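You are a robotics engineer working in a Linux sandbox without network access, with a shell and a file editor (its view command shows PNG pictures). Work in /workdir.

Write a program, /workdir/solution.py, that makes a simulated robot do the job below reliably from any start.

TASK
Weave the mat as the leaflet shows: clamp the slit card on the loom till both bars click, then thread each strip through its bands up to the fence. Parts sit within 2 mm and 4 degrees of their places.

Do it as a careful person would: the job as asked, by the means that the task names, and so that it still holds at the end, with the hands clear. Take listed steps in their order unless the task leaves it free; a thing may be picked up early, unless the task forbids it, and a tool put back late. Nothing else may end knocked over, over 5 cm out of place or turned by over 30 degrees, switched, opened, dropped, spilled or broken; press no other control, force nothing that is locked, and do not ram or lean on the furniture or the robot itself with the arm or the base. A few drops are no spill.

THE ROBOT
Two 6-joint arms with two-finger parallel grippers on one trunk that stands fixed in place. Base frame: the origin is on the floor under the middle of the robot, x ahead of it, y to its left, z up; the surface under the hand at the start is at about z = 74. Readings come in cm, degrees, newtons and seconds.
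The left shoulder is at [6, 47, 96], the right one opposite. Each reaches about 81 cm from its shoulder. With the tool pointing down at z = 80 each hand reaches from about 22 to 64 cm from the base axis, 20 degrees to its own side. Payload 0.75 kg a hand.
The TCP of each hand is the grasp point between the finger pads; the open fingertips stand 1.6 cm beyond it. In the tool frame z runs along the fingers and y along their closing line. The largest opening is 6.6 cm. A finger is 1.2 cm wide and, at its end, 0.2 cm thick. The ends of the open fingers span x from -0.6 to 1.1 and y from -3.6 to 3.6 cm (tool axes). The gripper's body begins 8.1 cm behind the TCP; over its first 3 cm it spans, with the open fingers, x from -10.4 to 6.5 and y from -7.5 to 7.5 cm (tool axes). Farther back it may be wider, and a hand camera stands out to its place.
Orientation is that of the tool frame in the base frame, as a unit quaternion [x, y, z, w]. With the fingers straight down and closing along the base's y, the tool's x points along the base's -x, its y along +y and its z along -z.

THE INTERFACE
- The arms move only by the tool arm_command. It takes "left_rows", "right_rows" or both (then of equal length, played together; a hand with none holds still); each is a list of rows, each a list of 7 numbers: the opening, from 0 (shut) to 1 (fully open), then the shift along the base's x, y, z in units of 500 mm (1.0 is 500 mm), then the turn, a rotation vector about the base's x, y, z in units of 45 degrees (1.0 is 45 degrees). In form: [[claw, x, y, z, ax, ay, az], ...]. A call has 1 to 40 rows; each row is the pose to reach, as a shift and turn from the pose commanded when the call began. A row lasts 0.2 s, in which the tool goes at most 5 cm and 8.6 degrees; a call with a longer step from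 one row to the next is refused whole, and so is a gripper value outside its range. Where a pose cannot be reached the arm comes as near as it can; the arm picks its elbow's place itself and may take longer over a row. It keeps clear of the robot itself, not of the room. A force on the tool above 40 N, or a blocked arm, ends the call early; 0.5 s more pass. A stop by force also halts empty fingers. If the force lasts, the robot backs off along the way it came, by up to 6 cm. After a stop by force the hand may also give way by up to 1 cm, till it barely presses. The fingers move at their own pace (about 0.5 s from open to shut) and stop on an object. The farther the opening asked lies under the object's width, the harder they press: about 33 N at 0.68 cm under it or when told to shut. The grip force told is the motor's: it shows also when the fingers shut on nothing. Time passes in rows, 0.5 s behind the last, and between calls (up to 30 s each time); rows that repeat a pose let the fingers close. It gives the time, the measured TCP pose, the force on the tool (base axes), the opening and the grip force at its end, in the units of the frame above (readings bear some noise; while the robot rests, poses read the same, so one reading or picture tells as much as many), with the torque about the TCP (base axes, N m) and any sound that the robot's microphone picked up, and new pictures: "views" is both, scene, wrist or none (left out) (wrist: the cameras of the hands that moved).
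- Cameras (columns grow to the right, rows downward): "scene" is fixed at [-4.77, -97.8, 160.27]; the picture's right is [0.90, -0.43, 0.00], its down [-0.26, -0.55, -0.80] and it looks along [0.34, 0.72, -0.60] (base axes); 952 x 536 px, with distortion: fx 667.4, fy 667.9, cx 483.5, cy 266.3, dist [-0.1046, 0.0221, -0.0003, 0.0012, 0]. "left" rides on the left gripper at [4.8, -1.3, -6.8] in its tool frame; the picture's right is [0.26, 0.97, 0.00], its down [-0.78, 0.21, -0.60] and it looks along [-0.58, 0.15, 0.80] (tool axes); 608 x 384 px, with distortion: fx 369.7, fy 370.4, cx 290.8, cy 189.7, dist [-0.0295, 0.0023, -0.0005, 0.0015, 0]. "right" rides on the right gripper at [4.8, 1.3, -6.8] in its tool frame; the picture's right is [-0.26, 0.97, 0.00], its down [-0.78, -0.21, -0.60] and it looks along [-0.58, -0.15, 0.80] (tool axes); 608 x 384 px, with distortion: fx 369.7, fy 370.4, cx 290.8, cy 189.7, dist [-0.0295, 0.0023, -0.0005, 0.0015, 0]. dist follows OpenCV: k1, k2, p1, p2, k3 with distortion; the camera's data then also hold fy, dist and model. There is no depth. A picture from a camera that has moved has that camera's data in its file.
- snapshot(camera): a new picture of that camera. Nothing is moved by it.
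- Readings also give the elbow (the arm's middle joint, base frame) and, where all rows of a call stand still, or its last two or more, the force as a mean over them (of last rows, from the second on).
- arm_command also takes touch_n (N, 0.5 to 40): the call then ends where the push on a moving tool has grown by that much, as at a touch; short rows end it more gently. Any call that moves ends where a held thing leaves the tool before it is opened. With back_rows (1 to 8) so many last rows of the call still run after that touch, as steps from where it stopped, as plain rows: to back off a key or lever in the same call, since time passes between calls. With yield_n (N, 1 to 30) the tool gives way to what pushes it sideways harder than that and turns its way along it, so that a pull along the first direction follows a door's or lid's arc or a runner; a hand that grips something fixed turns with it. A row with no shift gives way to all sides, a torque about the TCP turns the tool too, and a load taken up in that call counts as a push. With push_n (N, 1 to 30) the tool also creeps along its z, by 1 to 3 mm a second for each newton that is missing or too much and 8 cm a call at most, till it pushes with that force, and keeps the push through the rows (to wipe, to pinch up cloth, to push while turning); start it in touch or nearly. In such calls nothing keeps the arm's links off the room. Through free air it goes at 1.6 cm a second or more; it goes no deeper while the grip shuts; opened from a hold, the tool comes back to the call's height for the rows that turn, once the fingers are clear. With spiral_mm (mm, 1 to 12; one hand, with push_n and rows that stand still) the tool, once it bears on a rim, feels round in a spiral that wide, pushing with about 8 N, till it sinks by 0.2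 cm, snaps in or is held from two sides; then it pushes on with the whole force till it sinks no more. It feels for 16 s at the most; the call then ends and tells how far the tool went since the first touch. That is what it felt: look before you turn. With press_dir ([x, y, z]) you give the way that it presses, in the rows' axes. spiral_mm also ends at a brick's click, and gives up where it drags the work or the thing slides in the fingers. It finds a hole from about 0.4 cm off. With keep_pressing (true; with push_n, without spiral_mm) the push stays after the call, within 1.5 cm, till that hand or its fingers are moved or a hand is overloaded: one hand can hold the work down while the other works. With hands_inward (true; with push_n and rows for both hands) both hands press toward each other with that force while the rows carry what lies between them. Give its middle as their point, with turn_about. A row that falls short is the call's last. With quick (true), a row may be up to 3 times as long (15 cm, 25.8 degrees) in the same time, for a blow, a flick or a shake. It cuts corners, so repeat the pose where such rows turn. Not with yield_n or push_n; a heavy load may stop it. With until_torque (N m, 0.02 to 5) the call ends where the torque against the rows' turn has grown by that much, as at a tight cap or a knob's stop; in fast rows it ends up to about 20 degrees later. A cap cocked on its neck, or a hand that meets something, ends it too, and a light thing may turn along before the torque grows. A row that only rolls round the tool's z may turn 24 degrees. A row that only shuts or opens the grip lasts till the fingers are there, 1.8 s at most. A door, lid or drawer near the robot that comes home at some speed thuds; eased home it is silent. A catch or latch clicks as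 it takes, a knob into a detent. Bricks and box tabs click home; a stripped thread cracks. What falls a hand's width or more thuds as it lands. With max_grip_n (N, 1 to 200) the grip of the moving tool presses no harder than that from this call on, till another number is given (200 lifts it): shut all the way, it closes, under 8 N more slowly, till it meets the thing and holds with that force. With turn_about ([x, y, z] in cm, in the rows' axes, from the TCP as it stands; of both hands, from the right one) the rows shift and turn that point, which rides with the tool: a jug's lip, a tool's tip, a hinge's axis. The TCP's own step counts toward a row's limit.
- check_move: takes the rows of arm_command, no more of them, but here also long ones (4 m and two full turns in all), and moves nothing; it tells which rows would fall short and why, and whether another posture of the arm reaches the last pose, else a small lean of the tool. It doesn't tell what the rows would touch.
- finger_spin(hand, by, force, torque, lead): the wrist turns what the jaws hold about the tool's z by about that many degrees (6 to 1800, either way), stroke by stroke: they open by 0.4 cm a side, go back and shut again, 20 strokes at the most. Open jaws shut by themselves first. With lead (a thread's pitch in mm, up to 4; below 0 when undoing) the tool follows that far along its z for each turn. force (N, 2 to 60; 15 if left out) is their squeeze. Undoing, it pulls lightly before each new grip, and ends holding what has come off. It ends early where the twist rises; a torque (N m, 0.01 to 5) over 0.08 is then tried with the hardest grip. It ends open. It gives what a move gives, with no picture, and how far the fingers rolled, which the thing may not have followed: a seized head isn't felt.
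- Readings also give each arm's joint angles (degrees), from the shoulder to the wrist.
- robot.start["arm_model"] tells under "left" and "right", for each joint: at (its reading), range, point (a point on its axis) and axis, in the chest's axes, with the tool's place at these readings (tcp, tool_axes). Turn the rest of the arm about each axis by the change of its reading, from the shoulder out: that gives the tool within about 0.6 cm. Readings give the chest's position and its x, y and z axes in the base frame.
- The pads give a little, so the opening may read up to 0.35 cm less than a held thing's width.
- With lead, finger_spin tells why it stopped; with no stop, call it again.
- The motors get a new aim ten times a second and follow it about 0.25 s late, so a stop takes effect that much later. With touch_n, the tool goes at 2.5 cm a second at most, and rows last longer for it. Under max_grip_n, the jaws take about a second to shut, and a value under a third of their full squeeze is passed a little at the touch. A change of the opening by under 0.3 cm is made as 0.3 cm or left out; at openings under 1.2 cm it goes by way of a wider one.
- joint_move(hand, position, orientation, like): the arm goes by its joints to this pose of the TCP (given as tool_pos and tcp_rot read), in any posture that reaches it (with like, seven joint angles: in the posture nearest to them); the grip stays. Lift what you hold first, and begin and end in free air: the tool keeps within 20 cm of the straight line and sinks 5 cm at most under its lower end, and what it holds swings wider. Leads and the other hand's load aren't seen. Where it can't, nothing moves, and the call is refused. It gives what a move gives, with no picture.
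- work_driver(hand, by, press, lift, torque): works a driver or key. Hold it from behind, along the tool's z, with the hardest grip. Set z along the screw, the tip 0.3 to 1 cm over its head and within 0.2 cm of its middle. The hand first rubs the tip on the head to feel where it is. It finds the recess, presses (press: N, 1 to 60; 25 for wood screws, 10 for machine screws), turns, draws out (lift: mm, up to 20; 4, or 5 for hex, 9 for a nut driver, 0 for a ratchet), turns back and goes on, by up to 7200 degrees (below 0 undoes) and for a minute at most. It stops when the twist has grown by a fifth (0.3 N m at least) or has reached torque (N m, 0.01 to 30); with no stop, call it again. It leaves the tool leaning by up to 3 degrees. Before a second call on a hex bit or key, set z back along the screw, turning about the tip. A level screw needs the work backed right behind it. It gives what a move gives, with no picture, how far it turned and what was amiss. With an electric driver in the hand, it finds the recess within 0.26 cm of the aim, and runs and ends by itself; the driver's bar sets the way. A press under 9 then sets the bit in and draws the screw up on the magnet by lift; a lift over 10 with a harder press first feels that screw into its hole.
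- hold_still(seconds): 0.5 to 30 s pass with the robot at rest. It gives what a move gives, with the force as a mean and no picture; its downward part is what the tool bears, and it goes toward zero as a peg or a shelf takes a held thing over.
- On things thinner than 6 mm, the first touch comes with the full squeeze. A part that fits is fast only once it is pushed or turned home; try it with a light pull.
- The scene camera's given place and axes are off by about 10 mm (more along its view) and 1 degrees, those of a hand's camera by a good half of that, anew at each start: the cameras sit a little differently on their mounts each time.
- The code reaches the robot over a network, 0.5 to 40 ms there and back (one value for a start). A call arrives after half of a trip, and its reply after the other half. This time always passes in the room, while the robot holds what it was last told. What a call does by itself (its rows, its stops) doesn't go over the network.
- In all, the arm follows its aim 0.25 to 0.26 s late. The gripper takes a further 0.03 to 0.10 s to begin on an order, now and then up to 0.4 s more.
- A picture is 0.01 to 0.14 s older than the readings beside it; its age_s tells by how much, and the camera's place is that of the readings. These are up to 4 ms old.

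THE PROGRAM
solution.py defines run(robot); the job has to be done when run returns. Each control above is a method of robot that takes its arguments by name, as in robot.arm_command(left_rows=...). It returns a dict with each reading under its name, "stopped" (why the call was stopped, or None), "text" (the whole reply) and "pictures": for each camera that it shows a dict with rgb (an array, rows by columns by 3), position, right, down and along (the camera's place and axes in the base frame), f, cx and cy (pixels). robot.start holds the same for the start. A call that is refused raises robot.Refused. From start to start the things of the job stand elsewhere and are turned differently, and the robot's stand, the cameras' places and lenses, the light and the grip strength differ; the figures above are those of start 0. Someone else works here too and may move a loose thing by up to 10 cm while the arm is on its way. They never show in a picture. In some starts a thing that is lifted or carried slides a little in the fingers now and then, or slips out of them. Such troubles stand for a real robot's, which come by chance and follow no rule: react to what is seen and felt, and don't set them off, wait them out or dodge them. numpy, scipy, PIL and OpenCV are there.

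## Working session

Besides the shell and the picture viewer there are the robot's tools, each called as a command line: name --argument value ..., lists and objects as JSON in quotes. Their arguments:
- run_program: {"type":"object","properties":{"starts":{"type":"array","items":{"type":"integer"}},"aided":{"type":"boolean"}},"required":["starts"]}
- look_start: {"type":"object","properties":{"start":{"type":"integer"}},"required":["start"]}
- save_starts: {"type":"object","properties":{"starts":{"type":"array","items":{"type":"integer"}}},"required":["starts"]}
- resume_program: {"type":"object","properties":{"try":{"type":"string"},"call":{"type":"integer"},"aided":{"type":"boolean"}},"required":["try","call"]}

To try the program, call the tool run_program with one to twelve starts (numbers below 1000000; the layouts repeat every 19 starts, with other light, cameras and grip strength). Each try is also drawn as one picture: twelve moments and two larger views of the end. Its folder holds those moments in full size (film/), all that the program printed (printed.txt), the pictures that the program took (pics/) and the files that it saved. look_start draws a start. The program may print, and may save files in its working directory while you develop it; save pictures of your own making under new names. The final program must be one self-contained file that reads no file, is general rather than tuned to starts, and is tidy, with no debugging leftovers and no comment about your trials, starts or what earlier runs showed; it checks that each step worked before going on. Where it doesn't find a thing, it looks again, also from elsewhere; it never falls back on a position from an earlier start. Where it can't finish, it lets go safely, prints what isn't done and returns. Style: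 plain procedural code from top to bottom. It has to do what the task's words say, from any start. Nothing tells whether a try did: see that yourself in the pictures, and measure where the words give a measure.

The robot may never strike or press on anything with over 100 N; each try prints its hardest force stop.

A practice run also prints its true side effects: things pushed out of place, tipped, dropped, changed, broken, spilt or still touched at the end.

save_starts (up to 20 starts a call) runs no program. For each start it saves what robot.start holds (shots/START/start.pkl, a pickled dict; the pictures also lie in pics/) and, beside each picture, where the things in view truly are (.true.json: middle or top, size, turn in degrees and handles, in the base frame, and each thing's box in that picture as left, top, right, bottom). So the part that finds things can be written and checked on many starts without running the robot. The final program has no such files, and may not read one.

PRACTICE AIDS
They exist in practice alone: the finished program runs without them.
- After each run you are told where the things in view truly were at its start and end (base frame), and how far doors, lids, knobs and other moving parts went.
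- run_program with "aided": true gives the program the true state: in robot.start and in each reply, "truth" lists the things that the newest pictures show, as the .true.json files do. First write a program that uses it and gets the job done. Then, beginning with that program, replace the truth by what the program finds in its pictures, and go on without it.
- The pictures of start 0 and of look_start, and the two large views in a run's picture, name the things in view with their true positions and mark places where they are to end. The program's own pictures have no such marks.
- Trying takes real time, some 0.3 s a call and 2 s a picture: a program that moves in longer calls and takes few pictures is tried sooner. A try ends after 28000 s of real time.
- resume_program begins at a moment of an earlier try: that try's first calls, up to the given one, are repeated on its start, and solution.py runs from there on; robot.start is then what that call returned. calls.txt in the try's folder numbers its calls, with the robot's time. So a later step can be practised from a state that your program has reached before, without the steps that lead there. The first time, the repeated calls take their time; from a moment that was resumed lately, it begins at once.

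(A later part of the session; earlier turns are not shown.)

```bash
cd /workdir && wc -l src/*.py solution.py && cat src/p9_task.py
```

```text
    23 src/p0_debug.py
    66 src/p1_frames.py
   142 src/p2_shapes.py
   185 src/p3_edges.py
   150 src/p4_state.py
   153 src/p5_arms.py
   159 src/p6_plan.py
   179 src/p7_find.py
   184 src/p8_handle.py
   359 src/p9_task.py
    32 src/x4.py
    26 src/x5.py
    17 src/x6.py
    42 src/x7.py
    29 src/x8.py
    20 src/x9.py
    46 src/x_common.py
    88 src/x_common2.py
    18 src/xr.py
  1547 solution.py
  3465 total
# ---------------------------------------------------------------- the steps of the job

PARTS = [f'{sort} {number}' for sort in (*LANES, 'bar') for number in (1, 2)] + ['card']
HOVER, ENTRY_Y = 3.2, -8.8


def begin(robot):
    """Starts all estimates, and finds each hand camera's place from the fingers in its picture."""
    ROBOT['robot'] = robot
    for hand in HANDS:
        picture = robot.start['pictures'][hand]
        axes = Rotation.from_matrix(np.transpose([picture['right'], picture['down'], picture['along']])).as_matrix()
        mount = inv(read_pose(robot.start, hand)) @ frame(picture['position'], axes)
        declare(hand + ' base', SHOULDER[hand], [.6, .6, .3, .007, .007, 0])
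        declare(hand + ' arm', np.zeros(6), DEG * np.array([.9, .5, .5, 2.5, 2.5, 2.3]), hand + ' base')
        declare(hand + ' camera', mount, [.45, .45, .6, .008, .008, .008], hand)
        CLAW[hand] = 1.
    take_readings(robot.start)
    for hand in HANDS:
        track(take_view(hand, robot.start), hand, tries=10, share=.85)
        reset_aim(hand)
    declare('loom', shift(48, 0, BOARD_Z + LOOM_HEIGHT), np.ones(6))
    declare('board', shift(z=-LOOM_HEIGHT), np.zeros(6), 'loom')
    MODEL['board'] = build(board_faces(), 5)
    for name in PARTS:
        declare(name, where('board'), np.zeros(6))


def survey():
    """Finds the loom, learns each arm's errors from views of it, and finds the parts."""
    if 'loom' not in MODEL:
        search(take_view('left'), 'loom')
    find('loom')
    for hand in HANDS:
        seen = 0
        for _ in range(8):
            if seen < 4:
                view = take_view(face('loom', hand))
                track(view, hand, tries=10, share=.85)
                seen += track(view, 'loom', tries=6, share=.6)
        if seen < 4:
            raise Trouble(f'the {hand} camera does not make out the loom')
        say(hand, POSE[hand + ' arm'] / DEG, show(inv(SHOULDER[hand]) @ POSE[hand + ' base']), show(where('loom')))  #D
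    attach('board', None)
    for spot in spots():
        if not all(name in MODEL for name in PARTS):
            sweep(spot, PARTS)


def observe(hand, name, points, distance, times=1, **options):
    """Measures a thing against the loom, each time from another viewpoint."""
    points = np.vstack([points, some_points('loom', where('loom'))[::3]])
    for _ in range(times + 3):
        aim_camera(hand, points, distance, **options)
        times -= look(hand, 'loom', name)
        if times == 0:
            return
    raise Trouble(f'the {name} is not to be seen at the loom')


def holding(name, T):
    """The tool's pose when the held thing has pose T on the loom."""
    return where('loom') @ T @ inv(POSE[name])


def way_in_hand(hand, name, ways):
    """The thing's last pose on the loom, along the best way that is open as it really sits in the fingers."""
    last = best_way(hand, name, inv(POSE[name]), ways, obstacles(name, 'loom', 'card'), .4)[1]
    if last is None:
        raise Trouble(f'the {name} sits askew in the fingers')
    return inv(where('loom')) @ last


def holes(name):
    return flat(PEGS if name == 'card' else [(0, -PEG_Y), (0, PEG_Y)], 0)


def on_pegs(name, goal):
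    T = where(name, 'loom')
    near = np.linalg.norm((T - goal)[:2, 3]) < .4 and (T[0, 0] if name == 'card' else abs(T[1, 1])) > .997
    say('on pegs?', name, show(inv(goal) @ T))  #D
    return near and apply(T, holes(name))[:, 2].max() < PEG_HEIGHT - .25


def ways_onto_pegs(name, goal):
    ends = [np.eye(4)] if name == 'card' else [shift(z=.2), shift(z=.2) @ turn('z', np.pi)]
    return sorted([way for end in ends for way in ways_down(name, where('loom') @ goal @ end, 5)], key=lambda way: way[0])


def work_down(hand, name, low):
    """Lowers the held thing with a light push, and wiggles it where it catches on the pegs."""
    last = np.inf
    for _ in range(24):
        above = (where(name, 'loom') - low)[2, 3]
        if above < .15:
            break
        wiggle = RNG.uniform(-1, 1, 6) * [.12, .12, 0, 0, .03, .015] * (last - above < .1)
        glide(hand, holding(name, shift(z=above - .3) @ low @ step(wiggle)), free=False)
        say('down', show(inv(low) @ where(name, 'loom')), FORCE[hand])  #D
        last = above


def lower_onto_pegs(hand, name, goal):
    other, distance = OTHER[hand], 22 if name == 'card' else 16
    low = way_in_hand(hand, name, ways_onto_pegs(name, goal))
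    hover, ready = (shift(z=z - low[2, 3]) @ low for z in (HOVER, PEG_HEIGHT + .35))
    say('low: roll', np.arccos(min(1, low[2, 2])) / DEG, 'slack', slack(hand, holding(name, ready)))  #D
    travel(hand, holding(name, hover))
    for _ in range(4):
        allow_slip(name, .05)
        look(hand, name)
        observe(other, name, some_points(name, where('loom') @ ready), distance, times=2,
                work=[holding(name, ready), holding(name, low)])
        for _ in range(2):
            settle(hand, holding(name, ready), apply(POSE[name], holes(name)), within=.08)
            look(other, name)
        work_down(hand, name, low)
        allow_slip(name, .15)
        if look(other, name) and on_pegs(name, goal):
            break
        glide(hand, holding(name, hover), free=False)
    else:
        raise Trouble(f'the {name} does not go onto the pegs')
    withdraw(hand)
    declare(name, goal, [.15, .15, .25, .03, .05, .02], 'loom')
    observe(other, name, some_points(name, where(name)), distance)


def put_on_pegs(name, goal):
    find(name)
    if not on_pegs(name, goal):
        SOUNDS.clear()
        lower_onto_pegs(fetch(name, ways_onto_pegs(name, goal)), name, goal)
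    if not on_pegs(name, goal):
        raise Trouble(f'the {name} has not stayed on the pegs')
    attach(name, 'loom')
    PLACED[name] = goal


def press_bar(name, goal):
    """Presses a bar with shut fingertips, ever harder till it clicks: in its middle, else near its ends."""
    for y in (0, -3.5, 3.5):
        if any('snap' in sound or 'click' in sound for sound in SOUNDS):
            return
        top, boxes = apply(where(name), [0, y, BAR_HEIGHT]), obstacles(name)
        options = [(hand, frame(top) @ turn('z', heading_to(hand, top)) @ fingertips(lean * DEG))
                   for lean in range(0, 60, 5) for hand in HANDS]
        hand, T = min(options, key=lambda option: strain(*option, 0, boxes))
        if not possible(hand, [T], 0, boxes):
            continue
        set_fingers(hand, 0)
        travel(hand, shift(z=3) @ T)
        if not look(hand, 'card'):
            observe(OTHER[hand], name, some_points(name, where(name)), 16, work=[where(hand), T])
            travel(hand, shift(z=3) @ T)
        settle(hand, shift(z=.4) @ T, within=.1)
        glide(hand, T, free=False)
        aim, per_newton, heard = AIM[hand], lead_per_newton(hand, [0, 0, -1]), len(SOUNDS)
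        for force in range(5, 75, 5):
            play(hand, [aim + force * per_newton] * 2)
            say('press', force, where(hand)[:3, 3] - T[:3, 3], FORCE[hand])  #D
            if len(SOUNDS) > heard or np.linalg.norm(FORCE[hand]) > 33 or np.linalg.norm((where(hand) - T)[:3, 3]) > 1:
                break
        play(hand, [aim])
        glide(hand, shift(z=1) @ T, free=False)
        withdraw(hand)
        allow_slip('loom', .1)
        for part in (name, 'card'):
            loosen(part, [.05, .05, .15, .01, .01, .005])
    if not any('snap' in sound or 'click' in sound for sound in SOUNDS):
        raise Trouble(f'the {name} has not clicked')


def in_lane(goal, tip, height=0.):
    """A strip's pose on the loom with its tip at that y."""
    return goal @ shift(0, tip - FENCE_Y, height)


def ways_along_lane(name, goal):
    """The fingers take a strip as near to the fence as their reach and the neighbours' tabs allow."""
    rests = [.3, .7, 1.1, 1.5, 1.9, 2.3, 3, 4, 5, 6.5]
    poses = [in_lane(goal, FENCE_Y - rest) for rest in rests] + [in_lane(goal, ENTRY_Y), in_lane(goal, ENTRY_Y, 2)]
    return [(rest / 3, [where('loom') @ T for T in poses[i:]]) for i, rest in enumerate(rests)]


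def under_bands(view, name, goal):
    """Whether the raised bands of the lane show white between the stretches where the strip shows."""
    lane = round(goal[0, 3] / LANE_PITCH + 2.5)
    raised = (np.arange(7) + lane) % 2 == 1
    points = apply(where('loom', view['camera']), [(goal[0, 3], 2 * band - 6, .6 if up else .35) for band, up in enumerate(raised)])
    shown = in_sight(view, points) & (cast(scene_in(view, name), points)[0] > .97)
    tones = tone(lookup(view['rgb'], project(view, points)[None]))[0]
    steps = tones[shown & ~raised, None] - tones[shown & raised]
    say('bands', shown * 1, agreement(steps, unit(tone(COLOURS[kind(name)]) - tone(COLOURS['card']))).max(0, initial=0))  #D
    return steps.size == 0 or agreement(steps, unit(tone(COLOURS[kind(name)]) - tone(COLOURS['card']))).max(0).min() > .4


def tip_of(name):
    return where(name, 'loom')[1, 3] + STRIP_HALF


def slide(hand, name, goal, end, offset=0.):
    """Moves the held strip's tip along the lane; tells whether it got there.

    Any resistance swings the arm to one side, where the tip would wedge under a band. So the strip sets out
    by offset to the other side, and moves farther over when it is held back.
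    """
    side, lead = np.sign(SHOULDER[hand][1, 3]), 0
    for tip in np.linspace(tip_of(name), end, int(abs(end - tip_of(name)) / .8) + 2)[1:]:
        for _ in range(4):
            T = shift(side * offset) @ in_lane(goal, tip, -.1)
            glide(hand, holding(name, shift(lead) @ T), .7, free=False)
            aside, behind = (T - where(name, 'loom'))[:2, 3]
            say('slide', tip, (apply(where(name, 'loom'), [(0, 8.2, 0), (0, -8.2, 0)]) - goal[:3, 3]).ravel(), 'HELD' * int(behind >= .5))  #D
            if behind < .5:
                break
            offset += .2
        else:
            return False
        lead, offset = np.clip(lead + .4 * aside, -.35, .35), .9 * offset
    return True


def thread(hand, name, goal):
    """Slides the held strip under its bands, and lets it go in the middle of its lane."""
    other = OTHER[hand]
    last = way_in_hand(hand, name, ways_along_lane(name, goal))
    end, entry = last[1, 3] + STRIP_HALF, in_lane(goal, ENTRY_Y, .3)
    work = [holding(name, T) for T in (entry, in_lane(goal, 0), last)]
    travel(hand, holding(name, in_lane(goal, ENTRY_Y - .7, 1.2)))
    for offset in (.3, .5, 0, -.2):
        allow_slip(name, .05)
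        look(hand, name)
        observe(other, name, some_points(name, where('loom') @ in_lane(goal, ENTRY_Y + 4)), 17, work=work,
                facing=where('loom')[:3, :3] @ [1, -.6, -1.1])
        settle(hand, holding(name, entry), apply(POSE[name], [(0, -8, 0), (0, 8, 0)]), within=.12, tries=4)
        through = slide(hand, name, goal, end, offset)
        for part in PLACED:
            allow_slip(part, .04)
        if through:
            allow_slip(name, .05)
            loosen(name, [0, 0, 0, .01, 0, .01], shift(0, -STRIP_HALF))
            observe(other, name, some_points(name, where(name)), 16, work=[where(hand)], facing=[0, 0, -1])
            if under_bands(VIEW[other], name, goal):
                break
        slide(hand, name, goal, ENTRY_Y)
        glide(hand, holding(name, in_lane(goal, ENTRY_Y - .7, .8)))
    else:
        raise Trouble(f'the {name} does not go through its bands')
    for _ in range(6):
        say('centre', show(inv(goal) @ where(name, 'loom')))  #D
        if abs((where(name, 'loom') - goal)[0, 3]) < .04:
            break
        glide(hand, holding(name, in_lane(goal, end, -.05)), free=False)
    withdraw(hand)


def push_home(name, goal):
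    """Pushes a threaded strip up to the fence with the front corner of the shut fingertips.

    If it lies off the middle of its lane, they then drag its tab sideways.
    """
    hand, boxes = nearer_hand(apply(where('loom'), [0, -30, 0])), obstacles(name)
    x, y, _ = apply(where(name, 'loom'), [0, -STRIP_HALF, 0])
    home, aside = FENCE_Y - 2 * STRIP_HALF, (goal - where(name, 'loom'))[0, 3]
    stations = [where('loom') @ shift(x, along, PLATE_HEIGHT + z) for along, z in ((y - 1, 3), (y - 1, .5), (home, .5))]
    for skew, lean in ((skew * DEG, lean * DEG) for skew in sorted(range(-60, 61, 10), key=abs) for lean in range(30, 55, 5)):
        above, behind, end = poses = [T @ turn('z', np.pi / 2 + skew) @ shift(-.5 * np.cos(lean)) @ fingertips(lean) for T in stations]
        if possible(hand, poses, 0, boxes, 1.5):
            break
    else:
        raise Trouble(f'the {name} is out of reach')
    say('push', skew / DEG, lean / DEG)  #D
    set_fingers(hand, 0)
    travel(hand, above)
    look(hand)
    settle(hand, behind, within=.12, tries=4)
    glide(hand, end, .3, free=False)
    push = where('loom')[:3, :3] @ [np.clip(20 * aside, -4, 4) * (abs(aside) > .1), 4, 0]
    play(hand, [AIM[hand] + lead_per_newton(hand, push)] * 3)
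    say('pushed', (where(hand) - end)[:3, 3], FORCE[hand])  #D
    glide(hand, behind, .5, free=False)
    glide(hand, above)
    set_fingers(hand, 6.6)
    declare(name, goal, np.zeros(6), 'loom')


def is_threaded(name, goal):
    """Whether a strip that has just been found already runs under the bands of this lane."""
    along = length_threaded(name) > 9 and abs((where(name, 'loom') - goal)[0, 3]) < .5
    return along and len(MISHAPS) < 3 and under_bands(take_view(face(name)), name, goal)


def weave(name, goal):
    """Threads a strip unless that is done, and pushes it till it lies at the fence."""
    if PLACED.pop(name, None) is None:
        find(name)
        if not is_threaded(name, goal):
            thread(fetch(name, ways_along_lane(name, goal)), name, goal)
    for pushes in range(4):
        tip = tip_of(name)
        declare(name, in_lane(goal, tip), [.15, .3, .04, .004, .01, .015], 'loom')
        observe(nearer_hand(apply(where('loom'), [0, 30, 0])), name, some_points(name, where(name)), 15, times=1 + (tip > FENCE_Y - .2))
        miss = np.linalg.norm((goal - where(name, 'loom'))[:2, 3])
        say('HOME', pushes, name, show(inv(goal) @ where(name, 'loom')))  #D
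        if miss < .12 + .03 * pushes:
            PLACED[name] = goal
            return
        push_home(name, goal)
    raise Trouble(f'the {name} is not at its place')


def persist(action, *arguments):
    """Tries a step till it has worked, with empty hands and a new look at the loom after each mishap."""
    while len(MISHAPS) < 7:
        try:
            if MISHAPS and not ('loom' in MODEL and look(face('loom'), 'loom')):
                find('loom')
            action(*arguments)
            return MISHAPS.clear()
        except (Trouble, ROBOT['robot'].Refused) as trouble:
            print('Mishap:', trouble)
            say('TROUBLE', trouble)  #D
            MISHAPS.append(trouble)
            clear_hands()
    raise Trouble('too many mishaps')


def easiest(sort, ways, goal):
    """Of the parts of a sort that are left, the one that is most easily taken to this place."""
    left = [name for name in PARTS if kind(name) == sort and name not in PLACED]
    return min(left, key=lambda name: plan_grip(name, ways(name, goal))['cost'] if name in MODEL else np.inf)


def run(robot):
    jobs = [('card', 'on its pegs', np.eye(4), ways_onto_pegs, [put_on_pegs])]
    jobs += [('bar', f'on the {side} pegs', shift(x, 0, STOCK), ways_onto_pegs, [put_on_pegs, press_bar])
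             for side, x in (('far', PEG_X), ('near', -PEG_X))]
    jobs += [(colour, f'strip in lane {lane + 1}', shift(lane_x(lane), FENCE_Y - STRIP_HALF, PLATE_HEIGHT), ways_along_lane, [weave])
             for colour in LANES for lane in LANES[colour]]
    begin(robot)
    try:
        persist(survey)
        while jobs:
            sort, _, goal, ways, actions = jobs[0]
            name = easiest(sort, ways, goal)
            say('JOB', name, jobs[0][1])  #D
            for action in actions:
                persist(action, name, goal)
            jobs.pop(0)
        jobs.append(('strips', 'checked again at the fence'))
        for name, goal in list(PLACED.items()):
            if kind(name) in LANES:
                persist(weave, name, goal)
        print('The mat is woven.')
    except Trouble:
        print('Not done:', '; '.join(f'{sort} {place}' for sort, place, *_ in jobs))
    finally: finish_log()  #D
    clear_hands()
```

```bash
cd /workdir && cat src/p5_arms.py src/p8_handle.py
```

```text
# ---------------------------------------------------------------- driving the arms
# The joints sag under the arm's weight and stick by friction, so each aim leads its goal by both.

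ROBOT, AIM, CLAW, BIAS, BAND, FORCE, VIEW, SOUNDS = {}, {}, {}, {}, {}, {}, {}, []
JOINT_SIGNS = {'left': [-1, 1, 1, -1, 1, -1], 'right': [1] * 6}
STICKING = DEG * np.array([.25, .72, .4, .2, .13, .28])
SAG = DEG * np.array([0, .16, .16, .8, .5, 0]) * .0785
GIVE = DEG * np.array([.3, .16, .16, .8, .8, .8]) / 100


class Trouble(Exception):
    """A step went wrong."""


def held_by(hand):
    return [name for name in MODEL if PARENT[name] == hand]


def read_pose(reply, hand):
    return frame(reply[hand + '_tool_pos'], Rotation.from_quat(reply[hand + '_tcp_rot']).as_matrix())


def read_joints(reply, hand):
    """The joint angles that agree best with their own rounded readings and with those of the tool."""
    q = DEG * (np.delete(reply[hand + '_joint angles'], 2) * JOINT_SIGNS[hand] - [0, 0, 90, 0, 0, 0])
    poses, weight = link_poses(q), np.repeat([.06, .9], 3)
    J = joint_motions(poses) * weight[:, None]
    miss = twist(inv(SHOULDER[hand] @ poses[6]) @ read_pose(reply, hand)) * weight
    return q + np.linalg.solve(J.T @ J + np.eye(6), J.T @ miss)


def take_readings(reply):
    for hand in HANDS:
        q = read_joints(reply, hand)
        loosen(hand + ' arm', .001 * np.sqrt(np.abs(q - JOINTS.get(hand, q))))
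        declare(hand, np.eye(4), [.025, .025, .025, .001, .001, .001], hand + ' arm')
        JOINTS[hand], FORCE[hand] = q, np.array(reply[hand + '_contact_force'])
        if GAP.get(hand) != reply[hand + '_finger_gap']:
            GAP[hand] = reply[hand + '_finger_gap']
            MODEL[hand] = build(finger_faces(GAP[hand]), .1)
    if reply.get('heard'):
        SOUNDS.append(reply['heard'])
    note_reply(reply)  #D
    return reply


def aimed_pose(hand, q):
    return SHOULDER[hand] @ link_poses(q)[6]


def sag(q):
    poses = link_poses(q)
    elbow, wrist = poses[2][:3, 3], poses[3][:3, 3]
    weights = [(1, elbow / 2), (2, (elbow + wrist) / 2), (5, apply(poses[6], [1, 0, -11]))]
    levers = [sum(centre - T[:3, 3] for link, centre in weights if link >= i) for i, T in enumerate(poses[:6])]
    axes = [T[:3, 'xyz'.index(axis)] for T, (_, axis) in zip(poses, LINKS)]
    return SAG * np.sum(np.cross(levers, [0, 0, -1]) * axes, 1)


def reset_aim(hand):
    """Puts the aim to where the arm is, since rows count from it."""
    AIM[hand], BIAS[hand], BAND[hand] = JOINTS[hand] - sag(JOINTS[hand]), np.zeros(6), STICKING
    T = aimed_pose(hand, AIM[hand])
    take_readings(ROBOT['robot'].joint_move(hand=hand, position=T[:3, 3].tolist(),
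                                            orientation=Rotation.from_matrix(T[:3, :3]).as_quat().tolist()))


def play(hand, aims, pace=4., **options):
    """Moves the aim through these joint angles, by at most pace cm a row."""
    steps = [AIM[hand]]
    for aim in aims:
        rate = joint_motions(link_poses((aim + steps[-1]) / 2)) @ (aim - steps[-1])
        count = int(max(np.linalg.norm(rate[:3]) / pace, np.linalg.norm(rate[3:]) / (1.8 * pace * DEG))) + 1
        steps += list(np.linspace(steps[-1], aim, count + 1)[1:])
    while len(steps) > 1:
        start, rows = aimed_pose(hand, steps[0]), []
        while len(steps) > 1 and len(rows) < 40 and not (rows and np.linalg.norm(rows[-1][4:]) > 3.6):
            steps.pop(0)
            T = aimed_pose(hand, steps[0])
            rows.append([CLAW[hand], *(T[:3, 3] - start[:3, 3]) / 50, *twist(T @ inv(start))[3:] / (45 * DEG)])
        AIM[hand] = steps[0]
        order = {hand + '_rows': np.array(rows).tolist(), **(options if len(steps) == 1 else {})}
        reply = take_readings(ROBOT['robot'].arm_command(**order))
        if reply['stopped'] or 'out of reach' in reply['text']:
            AIM.update({arm: JOINTS[arm] - sag(JOINTS[arm]) for arm in HANDS})
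            for name in held_by('left') + held_by('right') if 'left the tool' in reply['text'] else ():
                attach(name, None)
                del MODEL[name]
            raise Trouble(f"the {hand} arm was stopped: {reply['stopped'] or 'out of reach'}")
    return reply


def follow(hand, goals, pace=4., free=True, **options):
    """Moves the joints through these angles; in free air, learns how far the aim has to lead."""
    start, aims = JOINTS[hand], []
    for last, goal in zip([start] + goals, goals):
        way = np.clip((goal - last) / (.1 * DEG), -1, 1)
        aims.append(goal - sag(goal) + BIAS[hand] + BAND[hand] * way)
    reply = play(hand, aims + aims[-1:], pace, **options)
    if free:
        lag = AIM[hand] - JOINTS[hand] + sag(JOINTS[hand]) - BIAS[hand]
        slid = (np.abs(way) == 1) & ((JOINTS[hand] - last) * way > .1 * DEG)
        surprise = np.clip(lag - np.where(slid, BAND[hand] * way, np.clip(lag, -BAND[hand], BAND[hand])), -.4 * DEG, .4 * DEG)
        BIAS[hand] = np.clip(BIAS[hand] + .25 * surprise, -.6 * DEG, .6 * DEG)
        BAND[hand] = np.clip(BAND[hand] + .1 * surprise * way, .7 * STICKING, 1.3 * STICKING)
    return reply


def joints_at(hand, T):
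    """The joint readings at which the tool truly has this pose, or comes nearest to it."""
    return np.clip(joints_for(inv(POSE[hand + ' base']) @ T)[0] - POSE[hand + ' arm'], JOINT_LOW, JOINT_HIGH)


def slack(hand, T):
    """About how far inside the arm's reach a tool pose lies."""
    q, spare = joints_for(inv(POSE[hand + ' base']) @ T)
    q = q - POSE[hand + ' arm']
    return min(spare, 25 * np.min(np.minimum(q - JOINT_LOW, JOINT_HIGH - q)))


def tool_at(hand, q):
    return POSE[hand + ' base'] @ link_poses(q + POSE[hand + ' arm'])[6]


def glide(hand, T, pace=1.5, **options):
    """Moves the tool in a straight line."""
    start = where(hand)
    way = twist(inv(start) @ T)
    count = int(np.linalg.norm(way[:3]) / pace * 1.1) + 1
    goals = [joints_at(hand, start @ step(way * k / count)) for k in range(1, count + 1)]
    return follow(hand, goals, max(pace, 1.5), **options)


def settle(hand, T, points=((0, 0, 1),), within=.06, tries=6):
    """Moves on until these points of the tool's frame are where the pose has them."""
    for i in range(tries):
        glide(hand, T)
        if np.abs(apply(where(hand), points) - apply(T, points)).max() < within:
            break
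    say('settle', hand, i + 1, (apply(where(hand), points) - apply(T, points)).ravel())  #D


def lead_per_newton(hand, direction):
    """The change of the aim that makes the tool push that way by one newton more."""
    poses = link_poses(JOINTS[hand])
    return GIVE * (direction @ poses[6][:3, :3] @ joint_motions(poses)[:3])


def set_fingers(hand, gap, **options):
    CLAW[hand] = gap / 6.6
    return play(hand, [AIM[hand]] * 3, **options)


# ---------------------------------------------------------------- picking up and setting down
# A grip is the tool's pose in a thing's frame. A way is a cost and the poses that a held thing has to
# take, the lowest or last one first.

TAB_GAP, BAR_GAP, LIFT = 1.3, 2.6, 6.5
TAKEN_FROM, MISHAPS = {}, []


def opening(name):
    return BAR_GAP if kind(name) == 'bar' else TAB_GAP


def fingertips(lean):
    """The tool with its fingertips standing on the origin, leaning towards x and closing along y."""
    return shift(z=.5 * abs(np.sin(lean))) @ pointing(0, lean) @ shift(-.35, 0, -1.6)


def grips(name):
    """The grips on a thing with their costs, cheapest first: bars by their sides, card and strips by a tab.

    After a mishap chance has a say, so that the same grip is not tried over and over.
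    """
    if name == 'card':
        holds = [(0, shift(side * (CARD_HALF - STOCK / 2), 0, .5) @ turn('z', np.pi / 2)) for side in (-1, 1)]
    elif kind(name) == 'bar':
        holds = [((y / 5) ** 2, shift(0, y, .35) @ turn('z', np.pi / 2)) for y in (0, -2, 2, -3.5, 3.5, -5.5, 5.5)]
    else:
        holds = [(0, shift(0, STOCK / 2 - STRIP_HALF, .55))]
    return sorted([(cost + (lean / 30) ** 2 + RNG.uniform(0, len(MISHAPS)), hold @ turn('z', flip) @ fingertips(lean * DEG))
                   for cost, hold in holds for flip in (0, np.pi) for lean in range(-55, 56, 5)], key=lambda grip: grip[0])


def ways_down(name, T, easy_roll=20):
    """Ways to a pose from above. A bar may be rolled, which lets the hand lean across it and reach farther."""
    ways = []
    for roll in sorted(range(-28, 29, 4), key=abs) if kind(name) == 'bar' else [0]:
        low = T @ shift(z=.35 + 1.1 * abs(np.sin(roll * DEG))) @ turn('y', roll * DEG) @ shift(z=-.35)
        ways.append(((roll / easy_roll) ** 2, [low, shift(z=3) @ low]))
    return ways


def best_way(hand, name, grip, ways, boxes, spare=.8):
    """The cost and last pose of the cheapest way with this grip; the cost is infinite if no way is open."""
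    best = np.inf, None
    for cost, poses in ways:
        total = cost
        for T in poses:
            if total < best[0]:
                total = max(total, cost + strain(hand, T @ grip, opening(name), boxes, spare / (1 + len(MISHAPS))))
        if total < best[0]:
            best = total, poses[0]
    return best


def plan_grip(name, ways):
    """The cheapest hand and grip that take the thing from where it lies along one of the ways."""
    boxes, ways_up, best = obstacles(name), ways_down(name, where(name)), dict(cost=np.inf)
    for cost, grip in grips(name):
        for hand in HANDS if cost < best['cost'] else ():
            taking, low = best_way(hand, name, grip, ways_up, boxes)
            if cost + taking < best['cost']:
                total = cost + taking + best_way(hand, name, grip, ways, boxes)[0]
                if total < best['cost']:
                    best = dict(cost=total, hand=hand, grip=grip, roll=inv(where(name)) @ low)
    return best


def free_places(name):
    """Poses for a thing on the board, those with room to spare first."""
    boxes = obstacles(name)
    places = [where('board') @ shift(x, y) @ turn('z', angle) for x, y, angle in RNG.uniform(-1, 1, (3000, 3)) * [15, 25, np.pi]]
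    rooms = [room((some_points(name, T) * [1, 1, 0] + [0, 0, BOARD_Z + 1.7], 1.6), [part[2:] for part in boxes]) for T in places]
    return [places[i] for i in np.argsort(-np.minimum(rooms, 2), kind='stable') if rooms[i] > 0]


def stopover(name, ways, limit):
    """A place to take the thing to, from which a much better grip leads along one of the ways; or None."""
    boxes, holds = obstacles(name), [(cost, hand, grip) for cost, grip in grips(name) for hand in HANDS]
    taking, placing = (np.array([cost + best_way(hand, name, grip, some, boxes)[0] for cost, hand, grip in holds])
                       for some in (ways_down(name, where(name)), ways))
    for T in free_places(name) if taking.min() + placing.min() + 4 < limit else ():
        there = ways_down(name, T)[:1]
        if all(any(best_way(hand, name, grip, there, boxes)[0] == 0 for (_, hand, grip), fit in zip(holds, fits) if fit)
               for fits in (placing < placing.min() + .5, taking < taking.min() + 2)):
            return T
    return None


def length_threaded(name):
    """How far a strip that lies along a lane has to be drawn back to be free of the bands."""
    T = where(name, 'loom')
    x, y, z = apply(T, [0, STRIP_HALF, 0])
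    in_lane = kind(name) not in ('card', 'bar') and T[1, 1] > .98 and abs(x) < 7.4 and abs(z) < 1 and y < FENCE_Y + 1
    return max(y + 1 - BANDS_START, 0) * in_lane


def pick(name, plan):
    if plan['cost'] == np.inf:
        raise Trouble(f'no grip takes the {name} to its place')
    hand, grip, roll = plan['hand'], plan['grip'], plan['roll']
    say('pick', name, hand, plan['cost'], 'lean', np.arccos(-grip[2, 2]) / DEG, apply(grip, [.35, 0, 1.6])[:2], 'roll', show(roll)[4])  #D
    travel(hand, shift(z=LIFT) @ where(name) @ roll @ grip)
    look(hand, name)
    set_fingers(hand, opening(name))
    settle(hand, shift(z=2) @ where(name) @ roll @ grip, within=.15)
    if not look(hand, name):
        raise Trouble(f'the {name} has been moved')
    TAKEN_FROM[name] = where(name)
    settle(hand, shift(z=1.8) @ where(name) @ roll @ grip, within=.15)
    settle(hand, where(name) @ roll @ grip, within=.08, tries=4)
    set_fingers(hand, 0)
    if (GAP[hand] > 1) != (kind(name) == 'bar'):
        raise Trouble(f'the fingers have missed the {name}')
    squared = step(twist(where(name, hand) @ grip) * [1, 0, 1, 0, 1, 0]) @ inv(grip)
    drawn = length_threaded(name)
    declare(name, squared, np.zeros(6), hand)
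    loosen(name, [.15, .05, .2, .015, .04, .008] if kind(name) == 'bar' else [.12, .03, .12, .006, .03, .006], grip)
    if drawn:
        glide(hand, where(name) @ shift(0, -drawn) @ inv(squared), free=False)
    glide(hand, shift(z=LIFT) @ where(hand))
    if not look(hand, name):
        raise Trouble(f'the {name} is not in the fingers')
    say('in hand', show(grip @ POSE[name]), GAP[hand])  #D
    return hand


def withdraw(hand):
    """Lets go, lifts the hand clear and opens it."""
    for name in held_by(hand):
        attach(name, 'loom' if np.abs(where(name, 'loom')[:2, 3]).max() < 11 else None)
        loosen(name, [.1, .1, .2, .02, .03, .01])
    if GAP[hand] < 6:
        set_fingers(hand, max(TAB_GAP, min(GAP[hand] + 1.1, BAR_GAP)))
        glide(hand, shift(z=LIFT) @ where(hand))
        set_fingers(hand, 6.6)


def set_down(hand, name, places):
    """Puts the held thing at the first of these places that the hand can get to."""
    boxes, grip = obstacles(name), inv(POSE[name])
    for T in places:
        ways = [way for drop in (.2, .6) for way in ways_down(name, shift(z=drop) @ T)[:7]]
        cost, low = best_way(hand, name, grip, ways, boxes, .2)
        if cost < BRUSHING:
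            travel(hand, shift(z=LIFT) @ low @ grip)
            glide(hand, low @ grip, free=False)
            return withdraw(hand)
    raise Trouble(f'no place to set the {name} down')


def fetch(name, ways):
    """Picks a thing up so that it can follow one of the ways, by way of another place if need be; tells the hand."""
    plan = plan_grip(name, ways)
    T = stopover(name, ways, plan['cost']) if plan['cost'] > 8 else None
    if T is not None:
        say('stopover', plan['cost'], show(T))  #D
        set_down(pick(name, plan_grip(name, ways_down(name, T)[:1])), name, [T] + free_places(name))
        find(name)
        plan = plan_grip(name, ways)
    return pick(name, plan)


def put_back(hand):
    """Returns what is carried to the board, best where it was taken; what already rests on the loom stays there."""
    for name in held_by(hand):
        if not length_threaded(name) and np.any(np.abs(where(name, 'loom')[:3, 3]) > [11, 11, 1.2]):
            set_down(hand, name, [TAKEN_FROM[name]] * int(TAKEN_FROM[name][2, 3] < BOARD_Z + .3) + free_places(name))


def go_to_rest(hand):
    travel(hand, rest_pose(hand))


def clear_hands():
    """Empties both hands and takes them up and aside, as far as that can be done."""
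    for action in (put_back, withdraw, go_to_rest, reset_aim):
        for hand in HANDS:
            try:
                action(hand)
            except (Trouble, ROBOT['robot'].Refused) as trouble:
                print('While clearing the hands:', trouble)
                say('CLEAR', trouble)  #D
```

```bash
cd /workdir && cat mkres.py && cat src/x9.py && cat src/xr.py | cut -c1-200 && cat build.sh && grep -n -E "HOME|pushed|push " runs/017_start40/said.txt | cut -c1-200
```

```text
# mkres.py RUN picidx  -> src/xr.py with resume(robot) restoring the filter state of that picture; resume_program call = n-1
import sys,pickle,base64,zlib
from lib import *
e=pics(sys.argv[1])[int(sys.argv[2])]
print('call',e['n']-1,e['camera'],{k:v for k,v in e['state']['PARENT'].items() if v in HANDS})
open('src/xr.py','w').write('''
def resume(robot):
    import base64, zlib
    s = pickle.loads(zlib.decompress(base64.b64decode(%r)))
    for k in('POSE','PARENT','SLOT','JOINTS','GAP','AIM','CLAW','BIAS','BAND'): globals()[k].update(s[k])
    COV[:]=s['COV']
    for n in s['MODEL']: MODEL[n]=build(finger_faces(GAP[n]),.1) if n in HANDS else build(board_faces(),5) if n=='board' else shape_of(n)
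    ROBOT['robot']=robot
    take_readings(robot.hold_still(seconds=.5))
    for h in HANDS: take_view(h)
    for n in ['card']+PARTS[::-1]:
        TAKEN_FROM[n]=where('board')@shift(-12,-21)
        if PARENT[n]=='loom':
            x=POSE[n][0,3]
            PLACED[n]=np.eye(4) if n=='card' else shift(np.sign(x)*PEG_X,0,STOCK) if kind(n)=='bar' else shift(lane_x(round(x/2.4+2.5)),FENCE_Y-STRIP_HALF,PLATE_HEIGHT)
def true_of(word):
    t=DEBUG['reply'].get('truth',[]); t=t['things'] if isinstance(t,dict) else t
    return [(x['centre'],x.get('yaw'),x.get('tilt')) for x in t if word in x['name']]
'''%base64.b64encode(zlib.compress(pickle.dumps(e['state']))).decode())
def run(robot):
    resume(robot)
    try:
        hand, other = 'right', 'left'
        name = held_by(hand)[0]
        lane = round(where(name, 'loom')[0, 3] / 2.4 + 2.5)
        goal = shift(lane_x(lane), FENCE_Y - STRIP_HALF, PLATE_HEIGHT)
        for height in (-.15, -.05):
          for bias in (0, .15, -.2, -.4, .3, -.55):
            allow_slip(name, .05)
            look(hand, name); look(other, 'loom', name)
            g = shift(bias) @ goal
            settle(hand, holding(name, in_lane(g, ENTRY_Y, .3)), apply(POSE[name], [(0, -8, 0), (0, 8, 0)]), within=.12, tries=4)
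            glide(hand, holding(name, in_lane(g, ENTRY_Y + .5, height)), free=False)
            say('TRY', height, bias, true_of(kind(name) + ' card')[:1])
            ok = slide(hand, name, g, -1, height)
            say('RESULT', ok, true_of(kind(name) + ' card')[:1], true_of('slit'), true_of('loom'))
            slide(hand, name, goal, ENTRY_Y, height)
            glide(hand, holding(name, in_lane(goal, ENTRY_Y - 1, .8)))
    finally: finish_log()

def resume(robot):
    import base64, zlib
    s = pickle.loads(zlib.decompress(base64.b64decode('eJzsvHk01m33N6wMpUghlSgZG5UhEe3TkFmSKXPmKfM8ZEpmyqwyU+ZZhgz7FBVJIRQRoglFilCq13Vf7/f6Pe9av/f+3c9az7XW9cdzrHWqvXzO49zncRzfbQ+ffQRSJXFsofjX8EvcH02ld
    for k in('POSE','PARENT','SLOT','JOINTS','GAP','AIM','CLAW','BIAS','BAND'): globals()[k].update(s[k])
    COV[:]=s['COV']
    for n in s['MODEL']: MODEL[n]=build(finger_faces(GAP[n]),.1) if n in HANDS else build(board_faces(),5) if n=='board' else shape_of(n)
    ROBOT['robot']=robot
    take_readings(robot.hold_still(seconds=.5))
    for h in HANDS: take_view(h)
    for n in ['card']+PARTS[::-1]:
        TAKEN_FROM[n]=where('board')@shift(-12,-21)
        if PARENT[n]=='loom':
            x=POSE[n][0,3]
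            PLACED[n]=np.eye(4) if n=='card' else shift(np.sign(x)*PEG_X,0,STOCK) if kind(n)=='bar' else shift(lane_x(round(x/2.4+2.5)),FENCE_Y-STRIP_HALF,PLATE_HEIGHT)
def true_of(word):
    t=DEBUG['reply'].get('truth',[]); t=t['things'] if isinstance(t,dict) else t
    return [(x['centre'],x.get('yaw'),x.get('tilt')) for x in t if word in x['name']]
#!/bin/bash
# build.sh debug part... | final part...
cd /workdir; mode=$1; shift
if [ $mode = debug ]; then cat src/p0_debug.py "$@" > solution.py; else cat "$@" | grep -v '#D$' > solution.py; fi
python3 -c "import ast;ast.parse(open('solution.py').read())"
179: 639.0 #281 HOME 0 red 1 [-0.05, -0.29, -0.0, 0.03, -0.01, 0.1]
180: 639.0 #281 push 0.0 30.0
184: 657.0 #290 pushed [0.04, -0.15, -0.01] [-8.3, -8.7, 1.1]
187: 672.1 #297 HOME 1 red 1 [-0.04, -0.04, -0.03, 0.16, 0.73, -0.02]
232: 754.3 #354 HOME 0 red 2 [-0.05, -0.38, 0.0, 0.01, -0.19, -0.1]
233: 754.3 #354 push 0.0 35.0
237: 770.5 #361 pushed [-0.08, -0.12, -0.12] [-6.9, -6.2, 2.0]
240: 785.9 #368 HOME 1 red 2 [-0.0, -0.01, -0.02, 0.02, -0.08, 0.03]
282: 874.4 #423 HOME 0 blue 1 [0.03, -0.18, -0.03, 0.13, 0.49, 0.2]
283: 874.4 #423 push 0.0 30.0
286: 887.6 #432 pushed [0.16, -0.17, 0.06] [-9.7, -7.2, 2.2]
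290: 903.5 #440 HOME 1 blue 1 [-0.02, -0.04, -0.03, 0.05, -0.16, 0.07]
333:1004.7 #500 HOME 0 blue 2 [-0.06, -2.21, -0.01, -0.03, -0.27, -0.16]
334:1004.7 #500 push -10.0 35.0
337:1018.6 #508 pushed [0.03, -0.13, -0.18] [-9.9, -7.9, 2.0]
340:1031.8 #515 HOME 1 blue 2 [0.03, -0.02, -0.05, 0.18, -0.32, -0.03]
386:1140.9 #576 HOME 0 yellow 1 [-0.13, -0.82, 0.01, -0.0, -0.19, 0.16]
387:1140.9 #576 push 0.0 30.0
391:1159.7 #586 pushed [0.29, -0.12, -0.11] [-4.9, -5.2, 1.2]
394:1175.5 #593 HOME 1 yellow 1 [-0.09, 0.01, -0.05, 0.16, -0.06, -0.04]
502:1463.4 #771 HOME 0 yellow 2 [-0.02, -2.85, -0.0, 0.03, -0.11, 0.07]
503:1463.4 #771 push -20.0 40.0
506:1477.3 #779 pushed [-0.01, -0.06, -0.08] [-4.9, -4.2, 1.3]
509:1492.5 #786 HOME 1 yellow 2 [0.02, -0.01, -0.04, 0.13, -0.18, -0.01]
512:1501.0 #790 HOME 0 red 1 [-0.13, -0.04, -0.02, 0.07, 0.14, 0.29]
513:1501.0 #790 push 0.0 30.0
516:1511.2 #797 pushed [0.31, -0.1, -0.05] [-5.9, -6.4, 1.3]
519:1526.7 #804 HOME 1 red 1 [-0.13, -0.03, -0.02, 0.03, 0.28, 0.16]
523:1543.6 #809 HOME 0 red 2 [-0.09, -0.04, -0.02, 0.02, -0.13, 0.24]
526:1553.0 #813 HOME 0 blue 1 [-0.02, -0.05, -0.02, 0.04, -0.11, 0.21]
529:1562.5 #817 HOME 0 blue 2 [-0.08, -0.02, -0.04, 0.06, -0.21, 0.15]
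532:1571.2 #821 HOME 0 yellow 1 [-0.07, -0.04, -0.0, 0.02, 0.06, 0.07]
535:1582.6 #825 HOME 0 yellow 2 [0.03, -0.03, -0.01, -0.0, -0.11, 0.02]
```

```bash
cd /workdir && cat src/p1_frames.py src/p2_shapes.py | head -230
```

```text
"""Weaves the card mat: card onto the pegs, two bars clicked on, six strips threaded up to the fence.

Lengths are in cm and angles in radians. A pose is a 4 x 4 matrix.
"""
import cv2
import numpy as np
from scipy.spatial.transform import Rotation

HANDS = ('left', 'right')
OTHER = {'left': 'right', 'right': 'left'}
DEG = np.pi / 180
RNG = np.random.default_rng(0)


# ---------------------------------------------------------------- poses

def unit(v):
    v = np.asarray(v, float)
    return v / np.linalg.norm(v, axis=-1, keepdims=True)


def frame(position, axes=np.eye(3)):
    T = np.eye(4)
    T[:3, :3], T[:3, 3] = axes, position
    return T


def shift(x=0, y=0, z=0):
    return frame([x, y, z])


def turn(axis, angle):
    i, j = {'x': (1, 2), 'y': (2, 0), 'z': (0, 1)}[axis]
    T = np.eye(4)
    T[i, i] = T[j, j] = np.cos(angle)
    T[j, i] = np.sin(angle)
    T[i, j] = -T[j, i]
    return T


def inv(T):
    return frame(-T[:3, :3].T @ T[:3, 3], T[:3, :3].T)


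def step(d):
    """The motion with shift d[:3] and rotation vector d[3:]."""
    return frame(d[:3], cv2.Rodrigues(np.array(d[3:], float))[0])


def twist(T):
    """Shift and rotation vector of a motion."""
    return np.r_[T[:3, 3], Rotation.from_matrix(T[:3, :3]).as_rotvec()]


def apply(T, points):
    return np.asarray(points, float) @ T[:3, :3].T + T[:3, 3]


def adjoint(T):
    """Carries a small motion from frame T into the frame that T is given in."""
    A, (x, y, z) = np.zeros((6, 6)), T[:3, 3]
    A[:3, :3] = A[3:, 3:] = T[:3, :3]
    A[:3, 3:] = np.array([[0, -z, y], [z, 0, -x], [-y, x, 0]]) @ T[:3, :3]
    return A


# ---------------------------------------------------------------- shapes of the things
# The loom's origin is on its top, amid the pegs, with y towards the fence. Each part has its
# origin in the middle of its underside, and the loom's axes when it is in its place.

TABLE_Z, BOARD_THICKNESS, LOOM_HEIGHT = 74., .9, 2.8
PEG_X, PEG_Y, PEG_HEIGHT = 8.6, 5., 1.3
PEGS = [(x, y) for x in (-PEG_X, PEG_X) for y in (-PEG_Y, PEG_Y)]
LANE_PITCH, PLATE_HEIGHT, PLATE_START, BANDS_START, FENCE_Y = 2.4, .21, -10.5, -7., 8.25
LANES = {'red': (0, 3), 'blue': (1, 4), 'yellow': (2, 5)}
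STOCK, CARD_HALF, BAR_HEIGHT, STRIP_HALF, TAB_HEIGHT = .15, 11.2, 1.4, 8.2, 2.04

COLOURS = {
    'table': (75, 73, 72), 'board': (125, 165, 135), 'wood': (235, 195, 130), 'wood side': (130, 98, 45),
    'walnut': (140, 95, 65), 'walnut side': (70, 45, 28), 'line': (235, 220, 195), 'brass': (175, 110, 20),
    'card': (235, 232, 226), 'card tab': (175, 172, 165), 'slit': (40, 40, 36), 'hole': (140, 150, 110),
    'red': (220, 80, 85), 'blue': (90, 145, 215), 'yellow': (240, 215, 95),
    'red tab': (140, 25, 30), 'blue tab': (25, 60, 125), 'yellow tab': (180, 140, 25),
    'leaflet': (215, 210, 200), 'finger': (38, 35, 30), 'unknown': (100, 100, 100)}
MATERIALS = list(COLOURS)
UNKNOWN = MATERIALS.index('unknown')
STUFF = np.array([material.split()[0] for material in MATERIALS])
WELL_LIT = np.array([not material.endswith('side') for material in MATERIALS])


def flat(outline, z):
    return [(x, y, z) for x, y in outline]


def rect(x0, x1, y0, y1):
    return [(x0, y0), (x1, y0), (x1, y1), (x0, y1)]


def circle(x, y, radius, corners=8):
    radius /= np.cos(np.pi / corners)
    return [(x + radius * np.cos(a), y + radius * np.sin(a)) for a in np.arange(corners) * 2 * np.pi / corners]


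def walls(low, high, material):
    return [([low[i - 1], low[i], high[i], high[i - 1]], material) for i in range(len(low))]


def prism(outline, z0, z1, top, side):
    return [(flat(outline, z1), top)] + walls(flat(outline, z0), flat(outline, z1), side)


def lane_x(lane):
    return (lane - 2.5) * LANE_PITCH


def board_faces():
    """The board is drawn a little low, so that it never hides what lies on it or hangs over its edge."""
    leaflet = [(19.75, 21, 0), (19.75, -21, 0), (39, -21, 26.5), (39, 21, 26.5)]
    return [(flat(rect(-18, 40, -30, 30), -1.5), 'board'), (leaflet, 'leaflet')]


def loom_faces():
    outline = rect(-11.98, 11.98, -10.54, 9.48)
    faces = prism(outline, -2.4, 0, 'wood', 'wood side') + walls(flat(outline, -3), flat(outline, -2.4), 'unknown')
    faces += prism(rect(-7.4, 7.4, PLATE_START, -7.14), 0, PLATE_HEIGHT, 'walnut', 'walnut')
    faces += prism(rect(-7.4, 7.4, 7.14, FENCE_Y), 0, PLATE_HEIGHT, 'walnut', 'walnut')
    faces += prism(rect(-7.4, 7.4, FENCE_Y, 9.36), 0, .93, 'walnut', 'walnut side')
    for x in np.arange(-3, 4) * LANE_PITCH:
        faces.append((flat(rect(x - .088, x + .088, -10.4, -7.22), PLATE_HEIGHT + .005), 'line'))
    for x, y in PEGS:
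        foot, neck, tip = (flat(circle(x, y, r), z) for r, z in ((.255, 0), (.255, 1.09), (.127, PEG_HEIGHT)))
        faces += walls(foot, neck, 'brass') + walls(neck, tip, 'brass') + [(tip, 'brass')]
    return faces


def card_faces():
    faces = [(flat(rect(-CARD_HALF, CARD_HALF, BANDS_START, -BANDS_START), STOCK), 'card')]
    faces += [(flat(circle(x, y, .335), STOCK + .005), 'hole') for x, y in PEGS]
    for x in (-CARD_HALF, CARD_HALF - STOCK):
        faces += prism(rect(x, x + STOCK, -1.6, 1.6), 0, TAB_HEIGHT, 'card tab', 'card tab')
    arch, mouth = [(-1.48, STOCK), (-.92, .6), (.92, .6), (1.48, STOCK)], [(-1.6, STOCK), (1.6, STOCK), (.94, .56), (-.94, .56)]
    for lane in range(6):
        x = lane_x(lane)
        for y in BANDS_START + 2 * np.arange(1 - lane % 2, 7, 2):
            faces += walls([(x + u, y, z) for u, z in arch], [(x + u, y + 2, z) for u, z in arch], 'card')[1:]
            faces += [([(x + u, y, z) for u, z in mouth], 'slit'), ([(x + u, y + 2, z) for u, z in mouth[::-1]], 'slit')]
    return faces


def bar_faces():
    return (prism(rect(-.8, .8, -6.6, 6.6), 0, BAR_HEIGHT, 'walnut', 'walnut side')
            + [(flat(circle(0, y, .33), BAR_HEIGHT + .005), 'slit') for y in (-PEG_Y, PEG_Y)])


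def strip_faces(colour):
    end, side = STRIP_HALF, .84
    outline = [(-side, -end), (side, -end), (side, end - .89), (.3, end), (-.3, end), (-side, end - .89)]
    tab = prism(rect(-side, side, -end, STOCK - end), 0, TAB_HEIGHT, colour + ' tab', colour + ' tab')
    return prism(outline, .11, .18, colour, colour) + tab


def finger_faces(gap):
    """Both fingers in the tool's frame; their roots only hide what is behind them."""
    a, b, a2, b2 = (.9, 0, 1.6), (-.092, 0, 1.577), (.9, .177, 1.6), (-.092, .177, 1.577)
    c, d, e, f = (2.086, 2.83, -4.4), (-2.25, .595, -4.4), (2., .595, -4.4), (-2.25, 2.83, -4.4)
    blade = [[a, b, d], [a, d, e], [a, e, c], [a, c, a2], [a2, c, f, b2], [b, b2, f, d], [a, a2, b2, b]]
    root = [(-3., -4.), (-3., -8.), (3., -8.), (3., -5.5), (2.4, -4.1)]
    inner, outer = ([(x, y, z) for x, z in root] for y in (.45, 3.4))
    faces = [(face, 'finger') for face in blade] + walls(outer, inner, 'unknown') + [(inner, 'unknown')]
    return [([(x - .06, side * (y + gap / 2), z) for x, y, z in face[::side]], material)
            for side in (1, -1) for face, material in faces]


def build(faces, spacing=.3):
    """A model from convex faces (corners anticlockwise from outside), with points along their edges."""
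    corners = [np.array(face, float) for face, _ in faces]
    a, b = np.vstack(corners), np.vstack([np.roll(face, -1, 0) for face in corners])
    owner = np.repeat(np.arange(len(faces)), [len(face) for face in corners])
    length = np.linalg.norm(b - a, axis=1)
    count = np.maximum(1, np.round(length / spacing)).astype(int)
    edge = np.repeat(np.arange(len(a)), count)
    share = np.concatenate([(np.arange(n) + .5) / n for n in count])
    return dict(a=a, b=b, first=np.searchsorted(owner, np.arange(len(faces))),
                normal=unit([np.cross(face, np.roll(face, -1, 0)).sum(0) for face in corners]),
                material=np.array([MATERIALS.index(material) for _, material in faces]),
                points=a[edge] + share[:, None] * (b - a)[edge], along=unit(b - a)[edge],
                face=owner[edge], size=(length / count)[edge])


def kind(name):
    return name.split()[0]


def shape_of(name):
    """A thing's model, with the boxes (low and high corner) that the hands keep out of."""
    if name == 'loom':
        pegs = [((x - .3, y - .3, 0), (x + .3, y + .3, PEG_HEIGHT)) for x, y in PEGS]
        return dict(build(loom_faces()), boxes=[((-12, -10.6, -3), (12, 9.5, .1)), ((-7.4, FENCE_Y, 0), (7.4, 9.4, 1))] + pegs)
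    if name == 'card':
        tabs = [((x, -1.6, 0), (x + STOCK, 1.6, TAB_HEIGHT)) for x in (-CARD_HALF, CARD_HALF - STOCK)]
        return dict(build(card_faces()), boxes=[((-CARD_HALF, -7, 0), (CARD_HALF, 7, STOCK)), ((-7, -7, 0), (7, 7, .6))] + tabs)
    if kind(name) == 'bar':
        return dict(build(bar_faces()), boxes=[((-.8, -6.6, 0), (.8, 6.6, BAR_HEIGHT))])
    corner = (-.84, -STRIP_HALF, 0)
    return dict(build(strip_faces(kind(name))),
                boxes=[(corner, (.84, STRIP_HALF, STOCK)), (corner, (.84, STOCK - STRIP_HALF, TAB_HEIGHT))])
```

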